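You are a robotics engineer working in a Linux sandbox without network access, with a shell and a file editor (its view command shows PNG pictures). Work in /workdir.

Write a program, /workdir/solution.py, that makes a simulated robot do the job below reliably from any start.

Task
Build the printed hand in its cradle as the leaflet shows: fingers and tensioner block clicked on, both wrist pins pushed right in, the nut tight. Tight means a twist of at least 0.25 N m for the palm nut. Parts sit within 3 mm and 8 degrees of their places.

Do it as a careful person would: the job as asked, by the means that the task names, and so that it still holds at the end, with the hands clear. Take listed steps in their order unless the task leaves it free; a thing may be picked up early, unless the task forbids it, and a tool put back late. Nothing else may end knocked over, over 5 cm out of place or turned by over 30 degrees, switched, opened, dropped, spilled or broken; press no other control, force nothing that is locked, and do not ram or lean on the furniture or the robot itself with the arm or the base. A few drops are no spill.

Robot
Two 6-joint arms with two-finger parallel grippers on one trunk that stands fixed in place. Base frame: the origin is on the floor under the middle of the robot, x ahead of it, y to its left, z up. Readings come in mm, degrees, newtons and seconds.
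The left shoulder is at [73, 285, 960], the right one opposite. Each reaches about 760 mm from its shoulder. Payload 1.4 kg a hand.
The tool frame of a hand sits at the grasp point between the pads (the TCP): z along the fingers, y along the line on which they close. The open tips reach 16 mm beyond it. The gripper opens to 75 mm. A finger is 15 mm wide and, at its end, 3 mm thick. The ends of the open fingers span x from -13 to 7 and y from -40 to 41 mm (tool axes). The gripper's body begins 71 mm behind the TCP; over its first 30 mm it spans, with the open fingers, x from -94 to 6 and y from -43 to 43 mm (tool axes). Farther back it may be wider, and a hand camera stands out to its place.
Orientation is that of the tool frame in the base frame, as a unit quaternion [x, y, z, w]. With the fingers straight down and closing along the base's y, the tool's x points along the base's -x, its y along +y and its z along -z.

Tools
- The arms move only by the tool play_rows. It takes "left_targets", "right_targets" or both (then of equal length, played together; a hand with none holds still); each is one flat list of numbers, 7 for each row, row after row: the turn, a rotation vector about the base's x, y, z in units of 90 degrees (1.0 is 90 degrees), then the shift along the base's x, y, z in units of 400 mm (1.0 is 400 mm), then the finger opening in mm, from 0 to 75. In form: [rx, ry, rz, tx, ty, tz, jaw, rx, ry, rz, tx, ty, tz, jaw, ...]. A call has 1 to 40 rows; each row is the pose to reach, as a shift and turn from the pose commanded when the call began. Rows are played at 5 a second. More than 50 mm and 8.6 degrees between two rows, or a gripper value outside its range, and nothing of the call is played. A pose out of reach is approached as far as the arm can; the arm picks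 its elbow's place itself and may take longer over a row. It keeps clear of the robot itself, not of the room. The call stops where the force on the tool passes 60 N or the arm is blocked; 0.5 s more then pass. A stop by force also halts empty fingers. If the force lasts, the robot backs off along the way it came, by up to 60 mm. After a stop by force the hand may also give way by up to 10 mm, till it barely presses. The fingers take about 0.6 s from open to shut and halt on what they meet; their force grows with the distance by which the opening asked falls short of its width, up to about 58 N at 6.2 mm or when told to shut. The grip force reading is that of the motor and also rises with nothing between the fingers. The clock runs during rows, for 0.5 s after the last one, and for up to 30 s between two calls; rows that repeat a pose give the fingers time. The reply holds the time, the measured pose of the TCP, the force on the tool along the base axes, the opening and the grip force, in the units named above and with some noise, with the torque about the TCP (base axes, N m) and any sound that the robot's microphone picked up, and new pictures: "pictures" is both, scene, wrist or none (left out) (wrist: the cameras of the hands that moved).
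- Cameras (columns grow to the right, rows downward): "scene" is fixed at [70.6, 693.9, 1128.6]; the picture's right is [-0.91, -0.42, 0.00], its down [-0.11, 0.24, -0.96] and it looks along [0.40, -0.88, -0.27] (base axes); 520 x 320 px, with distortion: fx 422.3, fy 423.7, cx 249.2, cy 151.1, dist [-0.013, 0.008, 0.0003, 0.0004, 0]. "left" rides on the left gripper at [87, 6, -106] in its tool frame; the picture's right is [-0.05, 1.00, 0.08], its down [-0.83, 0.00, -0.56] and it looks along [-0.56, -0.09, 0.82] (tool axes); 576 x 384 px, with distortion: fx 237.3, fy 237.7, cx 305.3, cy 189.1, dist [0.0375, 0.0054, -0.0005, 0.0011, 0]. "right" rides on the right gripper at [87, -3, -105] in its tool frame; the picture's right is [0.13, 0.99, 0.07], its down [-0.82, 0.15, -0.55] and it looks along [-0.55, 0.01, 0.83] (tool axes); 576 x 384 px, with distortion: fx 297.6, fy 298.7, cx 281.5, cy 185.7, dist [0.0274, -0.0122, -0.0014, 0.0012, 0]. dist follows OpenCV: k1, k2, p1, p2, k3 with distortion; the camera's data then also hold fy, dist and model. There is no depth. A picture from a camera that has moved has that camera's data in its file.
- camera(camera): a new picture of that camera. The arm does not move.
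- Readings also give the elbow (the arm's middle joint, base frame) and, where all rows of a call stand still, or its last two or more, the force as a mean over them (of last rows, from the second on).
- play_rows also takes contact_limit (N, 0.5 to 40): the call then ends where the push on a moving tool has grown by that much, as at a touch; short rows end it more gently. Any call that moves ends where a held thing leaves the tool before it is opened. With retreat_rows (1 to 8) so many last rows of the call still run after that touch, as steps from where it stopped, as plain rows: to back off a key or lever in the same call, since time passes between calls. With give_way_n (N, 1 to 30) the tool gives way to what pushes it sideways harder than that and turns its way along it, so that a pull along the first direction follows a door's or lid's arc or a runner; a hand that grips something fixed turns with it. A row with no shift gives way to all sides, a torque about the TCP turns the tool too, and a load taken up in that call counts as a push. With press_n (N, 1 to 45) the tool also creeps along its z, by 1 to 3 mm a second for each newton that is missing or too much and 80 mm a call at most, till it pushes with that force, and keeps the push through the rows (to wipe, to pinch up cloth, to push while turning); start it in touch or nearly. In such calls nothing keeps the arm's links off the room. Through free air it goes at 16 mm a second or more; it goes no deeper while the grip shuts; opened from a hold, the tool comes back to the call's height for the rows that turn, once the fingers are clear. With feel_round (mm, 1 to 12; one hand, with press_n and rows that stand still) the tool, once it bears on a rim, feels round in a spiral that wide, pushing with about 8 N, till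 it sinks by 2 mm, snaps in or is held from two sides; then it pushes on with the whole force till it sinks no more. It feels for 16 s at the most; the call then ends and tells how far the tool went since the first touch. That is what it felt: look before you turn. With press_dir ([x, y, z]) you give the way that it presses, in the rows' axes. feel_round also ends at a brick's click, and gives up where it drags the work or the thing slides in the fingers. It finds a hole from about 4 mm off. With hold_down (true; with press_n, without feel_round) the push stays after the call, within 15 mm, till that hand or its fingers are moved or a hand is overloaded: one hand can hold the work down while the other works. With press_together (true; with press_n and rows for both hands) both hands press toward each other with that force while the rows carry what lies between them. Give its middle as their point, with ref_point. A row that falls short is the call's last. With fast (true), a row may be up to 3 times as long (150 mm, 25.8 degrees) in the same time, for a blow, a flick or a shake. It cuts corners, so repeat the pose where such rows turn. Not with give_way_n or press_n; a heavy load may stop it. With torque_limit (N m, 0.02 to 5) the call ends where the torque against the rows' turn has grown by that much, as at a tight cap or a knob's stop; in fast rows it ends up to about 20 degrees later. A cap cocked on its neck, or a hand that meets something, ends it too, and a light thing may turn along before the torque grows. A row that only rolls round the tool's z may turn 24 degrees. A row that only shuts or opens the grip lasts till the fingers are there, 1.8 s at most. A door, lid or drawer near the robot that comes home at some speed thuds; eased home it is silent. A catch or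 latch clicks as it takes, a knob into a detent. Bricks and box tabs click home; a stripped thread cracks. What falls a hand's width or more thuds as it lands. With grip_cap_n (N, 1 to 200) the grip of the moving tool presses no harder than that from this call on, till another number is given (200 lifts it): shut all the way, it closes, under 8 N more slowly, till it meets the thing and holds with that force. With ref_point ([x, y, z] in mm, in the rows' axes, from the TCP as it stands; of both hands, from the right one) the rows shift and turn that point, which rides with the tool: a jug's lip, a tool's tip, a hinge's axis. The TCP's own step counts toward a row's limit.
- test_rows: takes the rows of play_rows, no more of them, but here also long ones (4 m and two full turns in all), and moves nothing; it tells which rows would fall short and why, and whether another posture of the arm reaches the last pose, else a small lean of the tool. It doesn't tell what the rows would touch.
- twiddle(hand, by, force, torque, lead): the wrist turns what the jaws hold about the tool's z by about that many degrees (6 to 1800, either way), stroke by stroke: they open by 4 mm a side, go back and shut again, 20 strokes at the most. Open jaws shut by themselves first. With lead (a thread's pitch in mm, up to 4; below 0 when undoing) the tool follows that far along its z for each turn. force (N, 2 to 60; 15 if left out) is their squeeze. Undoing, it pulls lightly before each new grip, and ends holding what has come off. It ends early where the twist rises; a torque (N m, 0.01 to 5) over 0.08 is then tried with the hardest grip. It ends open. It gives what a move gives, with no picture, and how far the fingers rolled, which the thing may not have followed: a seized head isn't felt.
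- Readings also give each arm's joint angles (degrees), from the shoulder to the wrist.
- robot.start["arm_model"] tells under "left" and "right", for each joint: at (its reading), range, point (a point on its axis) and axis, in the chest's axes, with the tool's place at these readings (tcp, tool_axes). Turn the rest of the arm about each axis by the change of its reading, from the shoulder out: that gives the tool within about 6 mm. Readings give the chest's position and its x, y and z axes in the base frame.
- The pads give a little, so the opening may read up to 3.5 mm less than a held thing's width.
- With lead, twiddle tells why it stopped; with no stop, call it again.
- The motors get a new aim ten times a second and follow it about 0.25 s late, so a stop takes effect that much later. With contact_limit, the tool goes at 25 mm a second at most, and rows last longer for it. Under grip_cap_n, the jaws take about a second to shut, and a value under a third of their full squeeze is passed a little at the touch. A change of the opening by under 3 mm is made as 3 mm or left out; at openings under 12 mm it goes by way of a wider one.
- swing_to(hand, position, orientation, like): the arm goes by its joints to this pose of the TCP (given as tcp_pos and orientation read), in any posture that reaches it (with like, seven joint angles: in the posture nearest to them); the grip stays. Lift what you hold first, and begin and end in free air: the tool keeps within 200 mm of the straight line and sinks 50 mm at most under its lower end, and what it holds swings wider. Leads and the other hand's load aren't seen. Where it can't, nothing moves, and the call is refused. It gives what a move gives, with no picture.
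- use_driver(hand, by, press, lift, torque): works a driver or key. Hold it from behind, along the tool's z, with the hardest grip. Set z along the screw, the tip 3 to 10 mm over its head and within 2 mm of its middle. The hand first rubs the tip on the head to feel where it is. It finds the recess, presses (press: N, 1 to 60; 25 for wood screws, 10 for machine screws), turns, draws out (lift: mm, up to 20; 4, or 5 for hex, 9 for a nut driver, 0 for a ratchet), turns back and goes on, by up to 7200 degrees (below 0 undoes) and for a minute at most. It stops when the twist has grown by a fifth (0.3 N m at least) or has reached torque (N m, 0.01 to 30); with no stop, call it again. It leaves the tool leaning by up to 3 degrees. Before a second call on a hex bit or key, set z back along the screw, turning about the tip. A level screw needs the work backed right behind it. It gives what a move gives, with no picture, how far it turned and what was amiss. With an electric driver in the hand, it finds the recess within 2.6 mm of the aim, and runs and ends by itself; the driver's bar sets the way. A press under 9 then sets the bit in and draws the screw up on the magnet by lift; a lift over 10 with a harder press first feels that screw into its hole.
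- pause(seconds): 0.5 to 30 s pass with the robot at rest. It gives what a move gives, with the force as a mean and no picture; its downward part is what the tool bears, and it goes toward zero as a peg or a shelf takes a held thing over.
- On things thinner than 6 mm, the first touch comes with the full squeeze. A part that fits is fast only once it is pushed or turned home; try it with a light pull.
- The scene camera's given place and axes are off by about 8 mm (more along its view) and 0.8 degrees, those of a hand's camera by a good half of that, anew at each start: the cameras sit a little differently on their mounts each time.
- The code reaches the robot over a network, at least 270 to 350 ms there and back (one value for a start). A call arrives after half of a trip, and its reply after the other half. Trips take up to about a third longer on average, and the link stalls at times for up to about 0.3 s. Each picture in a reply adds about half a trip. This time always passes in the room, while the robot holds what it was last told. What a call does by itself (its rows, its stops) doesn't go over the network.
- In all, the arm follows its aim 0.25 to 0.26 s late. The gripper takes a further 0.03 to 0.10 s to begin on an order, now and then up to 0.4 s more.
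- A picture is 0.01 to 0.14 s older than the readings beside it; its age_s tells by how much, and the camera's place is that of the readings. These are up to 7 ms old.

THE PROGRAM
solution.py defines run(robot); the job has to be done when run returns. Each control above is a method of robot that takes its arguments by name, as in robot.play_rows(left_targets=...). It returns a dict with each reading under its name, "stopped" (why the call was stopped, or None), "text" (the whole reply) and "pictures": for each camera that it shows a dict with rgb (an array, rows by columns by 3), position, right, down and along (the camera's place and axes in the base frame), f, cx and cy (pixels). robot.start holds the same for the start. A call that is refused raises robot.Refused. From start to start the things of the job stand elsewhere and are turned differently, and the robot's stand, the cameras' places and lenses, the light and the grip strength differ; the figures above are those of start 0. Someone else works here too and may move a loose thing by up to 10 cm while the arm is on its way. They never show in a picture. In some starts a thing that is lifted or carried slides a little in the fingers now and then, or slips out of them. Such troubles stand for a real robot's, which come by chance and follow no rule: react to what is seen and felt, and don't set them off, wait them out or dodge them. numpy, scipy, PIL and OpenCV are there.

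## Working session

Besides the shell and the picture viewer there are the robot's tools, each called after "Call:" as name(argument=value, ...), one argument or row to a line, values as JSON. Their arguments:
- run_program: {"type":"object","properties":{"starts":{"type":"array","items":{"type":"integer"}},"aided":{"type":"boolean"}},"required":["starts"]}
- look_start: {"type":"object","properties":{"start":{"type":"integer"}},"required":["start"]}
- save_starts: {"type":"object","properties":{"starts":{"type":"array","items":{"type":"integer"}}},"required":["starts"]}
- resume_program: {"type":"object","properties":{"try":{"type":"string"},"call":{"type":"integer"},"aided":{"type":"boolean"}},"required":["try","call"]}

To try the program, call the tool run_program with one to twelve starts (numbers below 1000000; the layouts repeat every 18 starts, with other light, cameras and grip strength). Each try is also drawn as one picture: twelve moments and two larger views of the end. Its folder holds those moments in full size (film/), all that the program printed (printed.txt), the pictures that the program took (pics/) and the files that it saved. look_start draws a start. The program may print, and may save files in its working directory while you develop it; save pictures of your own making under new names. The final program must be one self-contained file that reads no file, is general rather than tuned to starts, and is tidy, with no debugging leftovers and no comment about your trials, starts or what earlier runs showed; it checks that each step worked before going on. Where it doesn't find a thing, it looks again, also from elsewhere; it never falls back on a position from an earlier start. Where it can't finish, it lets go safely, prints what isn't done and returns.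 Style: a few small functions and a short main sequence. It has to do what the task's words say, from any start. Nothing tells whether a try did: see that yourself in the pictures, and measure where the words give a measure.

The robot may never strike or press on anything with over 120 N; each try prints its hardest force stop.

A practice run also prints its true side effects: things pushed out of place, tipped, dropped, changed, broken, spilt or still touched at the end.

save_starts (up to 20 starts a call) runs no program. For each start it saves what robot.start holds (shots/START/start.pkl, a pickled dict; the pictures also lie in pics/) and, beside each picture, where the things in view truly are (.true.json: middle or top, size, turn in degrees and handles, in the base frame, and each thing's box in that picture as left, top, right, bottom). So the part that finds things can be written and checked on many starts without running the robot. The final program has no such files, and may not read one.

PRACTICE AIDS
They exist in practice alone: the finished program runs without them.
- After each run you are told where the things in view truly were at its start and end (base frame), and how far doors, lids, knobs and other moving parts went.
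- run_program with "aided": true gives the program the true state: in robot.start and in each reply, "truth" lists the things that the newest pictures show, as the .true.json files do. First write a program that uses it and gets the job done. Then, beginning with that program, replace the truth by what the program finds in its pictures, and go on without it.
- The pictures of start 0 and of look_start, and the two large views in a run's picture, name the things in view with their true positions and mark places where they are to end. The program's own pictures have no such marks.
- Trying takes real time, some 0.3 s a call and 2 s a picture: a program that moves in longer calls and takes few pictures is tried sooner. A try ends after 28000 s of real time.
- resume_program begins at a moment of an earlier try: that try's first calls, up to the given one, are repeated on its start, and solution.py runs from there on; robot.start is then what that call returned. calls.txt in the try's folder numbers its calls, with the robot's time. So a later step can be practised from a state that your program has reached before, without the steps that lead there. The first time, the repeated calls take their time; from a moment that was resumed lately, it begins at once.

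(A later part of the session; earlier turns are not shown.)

```bash
cd /workdir && wc -l src/* dev/*
```

```text
   194 src/10_geometry.py
   112 src/20_shapes.py
   106 src/30_picture.py
   228 src/40_arm.py
   318 src/50_world.py
   251 src/60_plan.py
   361 src/70_task.py
    50 dev/base0.py
    22 dev/brief.py
     3 dev/brief.sh
     4 dev/build.sh
    14 dev/calls.py
    15 dev/cmdtrack.py
    12 dev/crops.py
     8 dev/ed.py
    22 dev/fitgrip.py
    17 dev/fitkin.py
    17 dev/fitkin2.py
    60 dev/fitmodel.py
    61 dev/fitparts.py
    18 dev/fk.py
    83 dev/harness.py
    14 dev/harvest.py
    22 dev/hybrid.py
    24 dev/joints.py
    29 dev/ortho.py
     0 dev/params.json
    24 dev/pics.py
    14 dev/plot.py
    86 dev/pm.py
    10 dev/recs.py
    27 dev/refit.py
    10 dev/rel.py
    63 dev/replay.py
     3 dev/seg.sh
    61 dev/sfm.py
    18 dev/sheet.py
    10 dev/snaps.py
    38 dev/stock.py
    20 dev/t_all.py
    31 dev/t_cover.py
    37 dev/t_detect.py
    18 dev/t_plan.py
     7 dev/t_prof.py
    14 dev/t_reach.py
    20 dev/views.py
     2 dev/watch.sh
    12 dev/x_body.py
    42 dev/x_bridge.py
    18 dev/x_click.py
    28 dev/x_dither.py
    16 dev/x_fric.py
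    19 dev/x_leaf.py
    17 dev/x_pin.py
    19 dev/x_survey.py
  2749 total
```

```bash
cd /workdir && cat src/40_arm.py src/70_task.py
```

```text
# ---------------------------------------------------------------- arms

SET_OFF, UPPER_ARM, FOREARM, WRIST, TOOL = 20.0, 264.0, 252.2, 74.0, np.array([44, 0, 166.3])
LIMITS = np.array([[-140, -85, 13, -86.5, -85, -116], [140, 115, 158, 86.5, 85, 116]])
STIFFNESS = np.array([80, 80, 80, 10, 10, 10]) * np.pi / 180  # N m a degree
FRICTION = np.array([0.28, 0.85, 0.45, 0.35, 0.35, 0.35])  # how far a moving joint trails its aim
TAKE_UP = np.array([0.3, 0.12, 0.15, 0.2, 0.3, 0.3])  # the turn over which its friction changes sides
OUT_OF_REACH = 'a pose was out of reach'


def forward(q):
    """The tool's pose, seen from the arm's foot, at joint angles q."""
    lean = np.cumsum(q[1:4])
    wrist = np.array([UPPER_ARM, FOREARM, WRIST]) @ np.exp(1j * np.radians(lean))
    return (at(yaw=q[0]) @ pose((0, lean[2], 0), (SET_OFF + wrist.imag, 0, wrist.real))
            @ pose((q[4], 0, 0)) @ at(yaw=q[5]) @ at(*TOOL))


def inverse(T):
    """Joint angles for one or many tool poses. Out of reach, the elbow is past its limit."""
    x, y, z = np.moveaxis(T[..., :3, 3] - T[..., :3, :3] @ TOOL, -1, 0)
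    bearing = np.arctan2(y, x)
    axes = (T[..., 0, :3] + 1j * T[..., 1, :3]) * np.exp(-1j * bearing)[..., None]
    lean = np.arctan2(axes[..., 2].real, T[..., 2, 2])
    reach = z + 1j * (np.hypot(x, y) - SET_OFF) - WRIST * np.exp(1j * lean)
    elbow = np.arccos(np.clip((abs(reach) ** 2 - UPPER_ARM ** 2 - FOREARM ** 2) / (2 * UPPER_ARM * FOREARM), -1, 0.975))
    shoulder = np.angle(reach / (UPPER_ARM + FOREARM * np.exp(1j * elbow)))
    return np.degrees(np.stack([bearing, shoulder, elbow, (lean - shoulder - elbow + np.pi) % (2 * np.pi) - np.pi,
                                -np.arcsin(axes[..., 2].imag), np.arctan2(axes[..., 0].imag, axes[..., 1].imag)], -1))


def lead(q, force, point, torque=0):
    """How far past q the joints have to aim for a force at a point and a torque about z, all in the tool's frame."""
    steps = np.array([twist(inv(forward(q) @ at(*point)) @ forward(q + step) @ at(*point)) for step in np.degrees(np.eye(6) / 1000)])
    return (steps[:, 3:] @ force + 1000 * np.radians(steps[:, 2]) * torque) / STIFFNESS


def strain(q):
    """A cost that grows as the joints near their limits, and is endless beyond them."""
    room = np.minimum(q - LIMITS[0], LIMITS[1] - q) / (1, 1, 2.5, 1, 1, 1)
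    return np.where(room.min(-1) < 2, np.inf, 12 * (ramp(room, 14, 2) ** 2).sum(-1))


def sag(q):
    """How far the joints give under the arm's own weight."""
    upper, fore, hand = np.moveaxis(np.sin(np.radians(np.cumsum(q[..., 1:4], axis=-1))), -1, 0)
    return np.multiply.outer(0.3 * upper + 0.17 * fore, np.eye(6)[1]) + np.multiply.outer(0.45 * hand, np.eye(6)[3])


def camera_pose(data):
    T = at(*data['position'])
    T[:3, :3] = Rotation.from_matrix(np.transpose([data['right'], data['down'], data['along']])).as_matrix()
    return T


class Trouble(Exception):
    """A step did not work."""


class Arm:
    """One arm. Its poses are true ones: the readings, corrected by what the camera has seen."""

    def __init__(self, robot, side, estimate):
        self.robot, self.side, self.estimate = robot, side, estimate
        self.foot = Frame(estimate, None, at(60, 300 if side == 'left' else -300, 960), (0.3, 0.5, 0.1, 12, 12, 4))
        self.offsets = estimate.unknowns(0.8, 0.8, 0.8, 3, 3, 3)
        self.q, self.drag, self.bias = np.zeros((3, 6))
        self.sounds, self.astray = '', False
        self.note(robot.start)
        self.aim, self.jaw, self.view = self.q, 75, None
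        bracket = inv(self.foot.base @ forward(self.q)) @ camera_pose(robot.start['pictures'][side])
        self.bracket = Frame(estimate, None, bracket, (0.4, 0.4, 0.4, 8, 8, 15))
        home = np.array([0, 20, 75, 85, 0, 0])
        estimate.learn(self.unknowns(), lambda: np.r_[(self.real(home) - self.foot.base @ forward(home))[:3, 3] / 3, 0, 0, 0])

    def note(self, reply):
        T = at(*reply[self.side + '_tcp_pos'])
        T[:3, :3] = Rotation.from_quat(reply[self.side + '_orientation']).as_matrix()
        q = inverse(inv(self.foot.base) @ T)
        self.q, self.drag, self.opening = q, self.drags([q])[0], reply[self.side + '_opening']
        self.force, self.torque = np.array([reply[self.side + '_ft_force'], reply[self.side + '_wrist_torque']])
        self.posture = list(map(float, reply[self.side + '_joint angles']))
        self.sounds += reply.get('heard', '')
        return reply

    def drags(self, path):
        """How far friction holds each joint back along a path from here."""
        drags = [self.drag]
        for turn in np.diff([self.q, *path], axis=0):
            drags.append(drags[-1] + (np.sign(turn) * FRICTION - drags[-1]) * (1 - np.exp(-abs(turn) / TAKE_UP)))
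        return np.array(drags[1:])

    def unknowns(self):
        return np.r_[self.foot.own, self.offsets]

    def real(self, q):
        return self.foot.pose() @ forward(q + self.estimate.x[self.offsets] + sag(q))

    def find_camera(self, data):
        """Learns from the fingers in a picture how the camera sits on its bracket."""
        picture, jaws = Picture(data), Shape(jaw_solids(self.side, self.opening))
        seen = inv(self.bracket.base)
        poses = shifted(seen, around(12, 1), around(12, 1), around(26, 2))
        index = jaws.edges(self.bracket.base[:3, 3], 400)
        seen = poses[picture.agreement(jaws, poses, index, 2).argmax()]
        for _ in range(2):
            seen, _ = picture.fit(jaws, seen, jaws.edges(inv(seen)[:3, 3]), (0.4, 0.4, 0.4, 5, 5, 5))
        self.estimate.learn(self.bracket.own, lambda: twist(self.bracket.pose() @ seen) / 0.2)
        self.estimate.solve()

    def photograph(self):
        self.view = View(self, self.robot.camera(camera=self.side)['pictures'][self.side], self.opening)
        return self.view

    def correction(self):
        return self.view.tool.local() if self.view else np.eye(4)

    def tool(self):
        return self.real(self.q) @ self.correction()

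    def joints(self, T):
        q = inverse(inv(self.foot.pose()) @ T @ inv(self.correction()))
        return q - sag(q) - self.estimate.x[self.offsets]

    def strain(self, T):
        """The cost of a pose, which has to be within reach both as it is read and as it truly is."""
        q = self.joints(T)
        q[..., 2] = np.minimum(q[..., 2], inverse(inv(self.foot.base) @ T)[..., 2])
        return strain(q)

    def play(self, aims, **options):
        """Sends the arm through the given joint angles. Returns why it did not get to the last, if so."""
        start, poses = forward(self.aim), []
        for a, b in itertools.pairwise([self.aim, *aims]):
            step = twist(inv(forward(a)) @ forward(b))
            poses += map(forward, np.linspace(a, b, int(max(norm(step[:3]) / 8.3, norm(step[3:]) / 45)) + 2)[1:])
        rows = [[*twist(T @ inv(start))[:3] / 90, *(T - start)[:3, 3] / 400, self.jaw] for T in poses]
        reply = self.note(self.robot.play_rows(**{self.side + '_targets': np.ravel(rows).tolist()}, **options))
        mishap = reply['stopped'] or any(key.startswith(self.side + ' hand') for key in reply) and OUT_OF_REACH
        self.aim = aims[-1]
        if mishap:
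            self.steady()
        return mishap

    def steady(self):
        """Makes the pose that the arm has got to the commanded one, which a call that ends early leaves open."""
        T, self.aim, self.astray = self.foot.base @ forward(self.q), self.q, True
        with contextlib.suppress(self.robot.Refused):
            self.note(self.robot.swing_to(hand=self.side, position=T[:3, 3].tolist(), like=self.posture,
                                          orientation=Rotation.from_matrix(T[:3, :3]).as_quat().tolist()))
            self.astray = False

    def follow(self, waypoints, pace=32):
        """Moves through free air by way of the given joint angles. Tells whether all were within reach."""
        path = []
        for a, b in itertools.pairwise([self.q, *np.clip(waypoints, *LIMITS)]):
            steps = [twist(inv(A) @ B) for A, B in itertools.pairwise(map(forward, np.linspace(a, b, 6)))]
            count = 5 * max(max(norm(step[:3]) / 7, norm(step[3:]) / pace) for step in steps)
            path += list(np.linspace(a, b, int(count) + 2)[1:])
        for batch in np.array_split(path + self.drags(path) + self.bias, len(path) // 20 + 1):
            mishap = self.play(batch)
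            if mishap is OUT_OF_REACH:
                return False
            if mishap:
                raise Trouble(mishap)
        surprise = self.aim - self.q - self.drag - self.bias
        self.bias = np.clip(self.bias + np.where(abs(surprise) > 1, 1, 0.6) * surprise, -2, 2)
        return True

    def glide(self, T):
        start = self.tool()
        step = twist(inv(start) @ T)
        shares = np.linspace(0, 1, int(norm(step[3:]) / 12) + 2)[1:]
        return self.follow([self.joints(start @ untwist(step * share)) for share in shares])

    def rise(self, height):
        self.glide(at(z=height) @ self.tool())
        if self.astray:
            self.steady()

    def settle(self, T, within):
        """Moves to a pose till the tool is within the given distance, or distances along x, y and z."""
        for leeway in (1, 1, 1, 1, 1, 1, 1.3, 1.6, 2, 3):
            if norm((self.tool() - T)[:3, 3] / within) < leeway and near(self.tool(), T, 7, leeway) or not self.glide(T):
                break
        if not near(self.tool(), T, 7, 3):
            raise Trouble('the hand was held up')

    def press(self, T, force=(0, 0, 0), point=(0, 0, 0), torque=0, rows=4):
        """Moves to a pose where the tool may touch something, and pushes at a point of the tool's frame."""
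        q = self.joints(T)
        aim = q + self.drags([q])[0] + self.bias + lead(q, force @ T[:3, :3], point, torque)
        rows = max(rows, min(int(abs(aim - self.aim).max() / 1.5), 16))
        return self.play(np.linspace(self.aim, aim, rows + 1)[1:])

    def snap_in(self, T, points):
        """Presses down at the given points in turn, harder and harder, till something is heard to snap."""
        for force, point in itertools.product((12, 22, 32, 42, 52, 60, 67), points):
            if 'snap' in self.sounds or self.press(T, -force * Z, moved(inv(T), point)) or norm(self.force) > 55:
                break
        self.press(T)

    def turn(self, poses, torque):
        """Moves through the given poses with a light push along the fingers and a torque about them."""
        path = self.joints(poses)
        return self.play(path + self.drags(path) + self.bias + [lead(q, 5 * Z, (0, 0, 0), torque) for q in path])

    def aloft(self, T):
        """A pose over T from which the arm can swing round, clear of the table's things and of the trunk."""
        spot = (T - self.foot.base)[:2, 3]
        spot = self.foot.base[:2, 3] + unit(spot) * np.clip(norm(spot), 280, 430)
        return at(*spot - T[:2, 3], max(0, 900 - T[2, 3])) @ T

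    def travel(self, T):
        start = self.tool()
        waypoints = [T] if near(start, T, 70, 25) else [self.aloft(start), self.aloft(T), T]
        self.follow(self.joints(np.array(waypoints)))

    def park(self):
        rest = self.real(np.array([70 if self.side == 'left' else -70, 16, 80, 82, 0, 0]))
        if not near(self.tool(), rest, 30, 10):
            self.travel(rest)

    def grip(self, jaw, force=200):
        self.jaw = min(jaw, 75)
        self.play([self.aim] * 3, grip_cap_n=force)


# ---------------------------------------------------------------- the job

# Where the fingers go for pictures of the table: bearing, distance and height from an arm's foot, roll and lean.
FIRST_LOOK = [(bearing, 390, -25, -90, 0) for bearing in (70, 45, 20, -5, -30)] + [
    (-45, 360, 0, 0, 15), (-20, 280, 0, 0, 0), (10, 380, 0, 0, 20), (60, 300, 0, 0, 2)]
SECOND_LOOK = [(60, 440, -60, 0, 15), (40, 560, -60, 0, 30), (10, 500, -60, -45, 15), (-10, 500, -60, 0, 30),
               (-30, 380, -60, -45, 15), (0, 260, -60, -45, 0), (30, 380, -60, 90, 0), (60, 500, -60, 90, 15)]
NUDGES = [(-0.5, 0, 0), (-0.5, 0, 0), (-1.2, 1.4, -0.8), (-1.2, -1.4, -0.8), (1, -1.4, 0.8), (1, 1.4, 0.8)]
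SNUG, TIGHT = 0.33, 0.45  # N m as read, with the joints' friction; the nut has to withstand the one thrice or the other once


class Builder:
    def __init__(self, robot):
        self.cradle = Thing('cradle', 'grey', cradle_solids(), 2.5)
        self.parts = kit(self.cradle)
        self.pending, self.grasp = list(self.parts), None
        self.world = World([self.cradle, *self.parts])
        self.arms = [Arm(robot, side, self.world.estimate) for side in ('left', 'right')]
        for self.arm in self.arms:
            self.arm.find_camera(robot.start['pictures'][self.arm.side])

    def use(self, arm):
        """Hands the work to an arm; the other one makes way."""
        if arm is not self.arm:
            self.arm.park()
            self.arm = arm
            arm.steady()

    # Looking

    def survey(self, arm, stations):
        """Pictures of an arm's side of the table."""
        self.use(arm)
        views, sign, arm.jaw = [], np.sign(arm.foot.base[1, 3]), 75
        for bearing, distance, height, roll, lean in stations:
            T = at(yaw=sign * bearing) @ pose((0, 180 - lean, 0), (distance, 0, height)) @ at(yaw=-sign * roll)
            arm.travel(arm.real(inverse(T)))
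            views.append(arm.photograph())
        return views

    def take_stock(self):
        """Finds the cradle, the leaflet behind it, and the parts."""
        world = self.world
        views = [view for arm in self.arms for view in self.survey(arm, FIRST_LOOK)]
        world.calibrate(views, [part for part in self.parts if part.colour in FINGERS or part.name == 'cuff'])
        if not world.find_fixture(self.cradle, views, at(440, -50, world.level), (150, 450, 36)):
            raise Trouble('the cradle was not found')
        leaflet = Thing('leaflet', 'white', [(prism([(0, 0), (155, 277), (155, 0)], -218, 218, 1) / world.scale, 'own')], 6)
        world.find_fixture(leaflet, views, at(z=world.level - self.cradle.pose()[2, 3]) @ self.cradle.pose() @ at(230),
                           (64, 120, 12), False)
        world.things.append(leaflet)
        for part in self.parts:
            part.frame = None
        if not self.find_missing(views):
            self.search([(arm, SECOND_LOOK) for arm in self.arms[::-1]])

    def find_missing(self, views):
        """Looks for the parts whose places are not known, those of plain colours last. Tells whether all were found."""
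        return all([part.frame or self.world.find(part, views, self.cradle.pose() @ at(85), (315, 660), part.likely_rests())
                    for part in sorted(self.parts, key=lambda part: (part.least_score, 'orange' in part.name, 'tip' not in part.name))])

    def search(self, rounds):
        return any(self.find_missing(self.survey(arm, stations)) for arm, stations in rounds)

    def locate(self, part, spot):
        """Looks for a part round a spot in the latest picture, and failing that all over the table."""
        if not self.world.find(part, [self.arm.view], at(*spot), (130 + part.shape.radius,) * 2, part.likely_rests()):
            arms = sorted(self.arms, key=lambda arm: norm(arm.foot.base[:3, 3] - spot))
            self.search([(arm, stations) for arm in arms for stations in (SECOND_LOOK, FIRST_LOOK)])
        if not part.frame:
            raise Trouble('it was not found')

    def look(self, skip=None):
        """Takes a picture and learns from the things in it that lie where they were."""
        world, view = self.world, self.arm.photograph()
        for thing in [self.cradle, *self.parts]:
            if thing.frame and thing is not skip:
                sighting = world.track(view, thing, 4 + 8 * view.stretch, 0.1 if thing.shape.radius > 60 else 0.4, FIRM)
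                if sighting and sighting.edges > 0.3:
                    world.accept(sighting)
        world.estimate.solve()
        return view

    def doubt_hand(self):
        """The parts that don't click have some play, so a touch may have moved them."""
        for part in self.parts:
            if part.mounted and not part.clicks:
                self.world.put(part, self.seat(part), part.base, IN_PLACE)

    def confirm(self, part):
        """Looks at a loose part from nearby. Tells whether it is seen to lie as was thought."""
        world, view = self.world, self.look(part)
        sighting = world.track(view, part, 7 + 5 * view.stretch, 0.2, FIRM)
        if not sighting or sighting.edges < 0.38 or sighting.colours < 0.1:
            return False
        world.put(part, part.pose(), world.table, ON_TABLE)
        world.accept(sighting)
        world.estimate.solve()
        return True

    def inspect_hold(self, part, anew=False):
        """Sees how the part sits in the fingers, and returns the tool's pose in the part's frame."""
        world, view = self.world, self.look(part)
        if self.arm.opening < self.grasp.width / 2:
            raise Trouble('it is not in the hand')
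        sighting = world.track(view, part, 6, 0.1, FIRM)
        if sighting and sighting.edges > 0.3:
            slipped = not near(sighting.pose, world.seen_from(view, part.pose()), 6, 6)
            if slipped or anew:
                world.put(part, part.pose(), Hand(self.arm), SLIPPED if slipped else GRIPPED, PAD)
            world.accept(sighting)
            world.estimate.solve()
        return inv(part.frame.local())

    def seat(self, part):
        """Where a part belongs, turned the way that is nearest to how it is now."""
        return min((part.base.pose() @ self.world.rescaled(place) for place in part.places),
                   key=lambda T: norm((T - part.pose())[:3, :3]))

    # Carrying

    def approach(self, part, grasp, sure):
        """Brings the open jaws round a part. Unless sure of its place, gives up if it is not seen there."""
        self.use(grasp.arm)
        arm, arm.jaw, T = grasp.arm, 75, tool_pose(grasp, part.pose())
        arm.travel(at(z=10) @ T @ at(*moved(inv(T), self.world.middle(part))[:2] - (8, 0), -55 - 0.4 * part.shape.radius))
        if not (self.confirm(part) or sure):
            return False
        arm.grip(grasp.opening)
        arm.settle(at(z=19) @ tool_pose(grasp, part.pose()), 4)
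        if not (self.confirm(part) or sure):
            return False
        arm.settle(at(z=17) @ tool_pose(grasp, part.pose()), (2, 2, 5))
        part.touched = True
        arm.settle(tool_pose(grasp, part.pose()), 1.3)
        return True

    def lift(self, part, grasp):
        arm = self.arm
        held = inv(arm.tool()) @ part.pose() @ grasp.hold
        held = pose(twist(held)[:3] * Y, moved(held, PAD) * (1, 0, 1)) @ at(*-PAD) @ inv(grasp.hold)
        arm.grip(0)
        if abs(arm.opening + 1.5 - grasp.width) > 4:
            raise Trouble('the grip missed')
        self.grasp = grasp
        self.world.put(part, Hand(arm).pose() @ held, Hand(arm), GRIPPED, PAD)
        arm.rise(50)
        self.inspect_hold(part)

    def set_down(self, part, T):
        arm = self.arm
        arm.travel(at(z=50) @ T @ inv(part.frame.local()))
        hold = self.inspect_hold(part, True)
        arm.settle(at(z=5) @ T @ hold, 2.5)
        arm.press(T @ hold)
        self.world.put(part, T, self.world.table, ON_TABLE)
        self.let_go(self.grasp.width + 12)

    def let_go(self, opening, height=50):
        self.grasp = None
        self.arm.grip(opening)
        self.arm.rise(height)

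    def fetch(self, part):
        """Gets a part into a hand that can mount it, setting it down on the way where another grasp is needed."""
        world = self.world
        if not part.frame:
            self.locate(part, world.middle(self.cradle))
        sure = part.frame.parent is part.base
        for _ in range(8):
            (grasp, relay), spot = plan(world, self.arms, part, self.cradle), world.middle(part)
            if not self.approach(part, grasp, sure):
                self.locate(part, spot)
                sure = norm(world.middle(part) - spot) < 5
                continue
            self.lift(part, grasp)
            if relay is None:
                return
            self.set_down(part, relay)
            sure = False
        raise Trouble('it could not be taken')

    def recover(self, part):
        """After a mishap: lifts the hand clear, lays down what it still holds, and looks for the part afresh."""
        arm, world = self.arm, self.world
        if not self.grasp:
            arm.grip(arm.opening + 8)
        arm.rise(np.clip(world.level + 110 - arm.tool()[2, 3], 5, 60))
        if self.grasp and arm.opening > 2:
            self.set_down(part, plan_rest(world, arm, part, self.cradle))
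        self.grasp = None
        arm.grip(75)
        if part.frame and part.frame.parent is not part.base:
            self.look(part)
            self.locate(part, world.middle(part))

    # Joining

    def lower(self, part, hold, start):
        """Brings a held part towards its place till it bears lightly on something. Returns how far off it is."""
        arm, way, seat = self.arm, part.base.pose()[:3, :3] @ unit(part.entry), self.seat(part)
        for depth in np.linspace(start, 0, int(start / 4) + 2)[1:]:
            arm.press(at(*way * depth) @ seat @ hold, rows=1)
            if (arm.tool() - seat @ hold)[:3, 3] @ way > depth + 4:
                break
        arm.press(at(*way * depth) @ seat @ hold, -4 * way, PAD)
        self.doubt_hand()
        self.inspect_hold(part)
        return (part.pose() - self.seat(part))[:3, 3]

    def insert(self, part):
        arm, arm.sounds = self.arm, ''
        way, start = part.base.pose()[:3, :3] @ unit(part.entry), norm(part.entry) * self.world.scale + 3
        for nudge in NUDGES:
            hold = at(*nudge) @ self.inspect_hold(part, True)
            arm.settle(at(*way * (start + 2)) @ self.seat(part) @ hold, 2)
            self.doubt_hand()
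            hold = at(*nudge) @ self.inspect_hold(part)
            arm.settle(at(*way * start) @ self.seat(part) @ hold, 0.7 + 1.3 * abs(way))
            off = self.lower(part, hold, start)
            if 'snap' in arm.sounds or off @ way < (4.5 if part.clicks else 3.5) and norm(np.cross(off, way)) < 2.7:
                return
            arm.press(at(*way * (start - off @ way)) @ arm.tool())
        raise Trouble('it did not go in')

    def mount(self, part):
        arm, world = self.arm, self.world
        poses = [part.base.pose() @ world.rescaled(at(*part.entry * 1.3) @ place) @ inv(part.frame.local()) for place in part.places]
        arm.travel(at(z=45) @ min(poses, key=lambda T: arm.strain(T) + abs(arm.joints(T)[5]) / 100))
        self.insert(part)
        if part.clicks and part.entry[2]:
            arm.snap_in(arm.tool(), [world.middle(part)])
        else:
            arm.press(arm.tool())
        part.mounted = True
        world.put(part, self.seat(part), part.base, IN_PLACE)
        self.let_go(self.grasp.width + 6)
        arm.grip(75)
        self.doubt_hand()
        self.look()

    def bridge(self, part):
        """Clicks a finger part on with one fingertip while the other keeps the palm from tipping."""
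        world, palm = self.world, self.parts[0]
        spot = self.seat(part) @ world.rescaled(at(part.shape.middle[0], 0, 18))
        arm, T, anchor = plan_bridge(world, self.arms, palm, spot, ON_PALM + ON_LINKS * (part.base is not palm))
        self.use(arm)
        arm.grip(norm(anchor - spot[:3, 3]) - 2.7)
        arm.travel(at(z=35) @ T)
        before, arm.sounds = self.seat(part), ''
        self.doubt_hand()
        self.look()
        change = self.seat(part) @ inv(before)
        arm.settle(at(z=8) @ change @ T, (1, 1, 3))
        arm.snap_in(change @ T, moved(change, spot[:3, 3] + np.outer((0.4, 0.15, -0.1), anchor - spot[:3, 3])))
        arm.rise(40)

    def tap(self, pin):
        """Pushes a wrist pin right in with the back of an opening finger. Tells whether it is then seen there."""
        world, place = self.world, self.world.rescaled(pin.places[0])
        stance = plan_tap(world, self.arms, pin, self.seat(pin.base) @ place)
        self.use(stance.arm)
        arm, arm.jaw = stance.arm, stance.opening
        arm.travel(at(z=45) @ self.seat(pin.base) @ place @ stance.hold)
        self.doubt_hand()
        self.look()
        arm.settle(self.seat(pin.base) @ place @ stance.hold, 2)
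        self.look()
        _, gap, depth = moved(inv(arm.tool()) @ self.seat(pin.base) @ place, world.scale * HEAD_RIM)
        arm.grip(2 * (abs(gap) - np.interp(depth, (-12.4, 14.2), (7.45, 2.7))))
        self.let_go(stance.opening, 30)
        self.doubt_hand()
        sighting = world.track(self.look(), pin, 8, 0.2, FIRM)
        return sighting and sighting.edges > 0.2 and near(sighting.pose, world.seen_from(arm.view, self.seat(pin)), 3.5, 12)

    def drive_home(self, *pins):
        """The cuff has play between the pins, so that whatever shifts it pushes one of them out again."""
        for pin in pins:
            if not any(self.tap(pin) for _ in range(2)):
                print(f'the {pin.name} is not seen to be right in')

    def wind(self, centre, width):
        """One stroke on the nut, in short steps once it resists. Returns the most torque that it withstood."""
        arm, arm.jaw, poses = self.arm, width + 12, plan_stroke(self.arm, centre)
        arm.follow([arm.joints(at(z=16) @ poses[0])])
        arm.settle(at(z=13) @ poses[0], (1.5, 1.5, 4))
        arm.settle(poses[0], 1.2)
        arm.grip(0)
        torques, count = [0], 2
        while len(poses) and arm.opening > width - 5 and np.mean(torques[-2:]) < TIGHT:
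            batch, poses = np.split(poses, [count])
            if arm.turn(batch, max(torques[-1] - 0.06, 0)) or not near(arm.tool(), batch[-1], 7, 20):
                break
            torques.append(arm.torque[2])
            count = 7 if torques[-1] < 0.14 else 2
        arm.press(arm.tool())
        self.let_go(width + 12, 16)
        return np.convolve(torques, (0.5, 0.5)).max()

    def screw(self, nut):
        """Runs the nut down its stud. Tells whether it got tight."""
        world, torques = self.world, []
        for _ in range(36):
            torques.append(self.wind(self.seat(nut) @ at(z=7), 24.8 * world.scale))
            self.doubt_hand()
            world.put(nut, self.seat(nut), nut.base, (0.3, 0.3, 30, 0.3, 0.3, 3))
            self.look()
            nut.places = [at(2.2, 0, np.clip((inv(nut.base.pose()) @ nut.pose())[2, 3] / world.scale, 30, 38))]
            if torques[-1] >= TIGHT or sum(torque > SNUG for torque in torques) > 2:
                return True
        return False

    def fasten(self, part):
        """Makes a part fast where the leaflet asks for that."""
        if part.name == 'nut' and not self.screw(part):
            raise Trouble('it did not get tight')
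        for _ in range(2):
            if part.colour in FINGERS and 'snap' not in self.arm.sounds:
                self.bridge(part)
        if part.clicks and 'snap' not in self.arm.sounds:
            part.mounted = False
            raise Trouble('it did not click')

    def add(self, part):
        """Takes a part from wherever it lies and joins it to the hand, starting afresh after a mishap."""
        for attempt in range(5):
            try:
                if attempt:
                    self.recover(part)
                if not part.mounted:
                    self.fetch(part)
                    self.mount(part)
                self.fasten(part)
                return self.pending.remove(part)
            except Trouble as trouble:
                print(f'{part.name}: {trouble}')
        raise Trouble(f'the {part.name} could not be put on')

    def withdraw(self):
        """Lays down what is still held and takes both hands away from the work."""
        with contextlib.suppress(Trouble):
            if self.grasp:
                self.recover(self.pending[0])
        for arm in self.arms:
            with contextlib.suppress(Trouble):
                arm.park()


def run(robot):
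    builder = Builder(robot)
    *hand, first_pin, second_pin, block = builder.parts
    try:
        builder.take_stock()
        for part in (*hand, first_pin, second_pin):
            builder.add(part)
        builder.drive_home(first_pin, second_pin)
        builder.add(block)
        builder.drive_home(first_pin, second_pin)
    except Trouble as trouble:
        print(f'Stopped: {trouble}. Not done:', ', '.join(part.name for part in builder.pending) or 'the last push on the pins')
    builder.withdraw()
```

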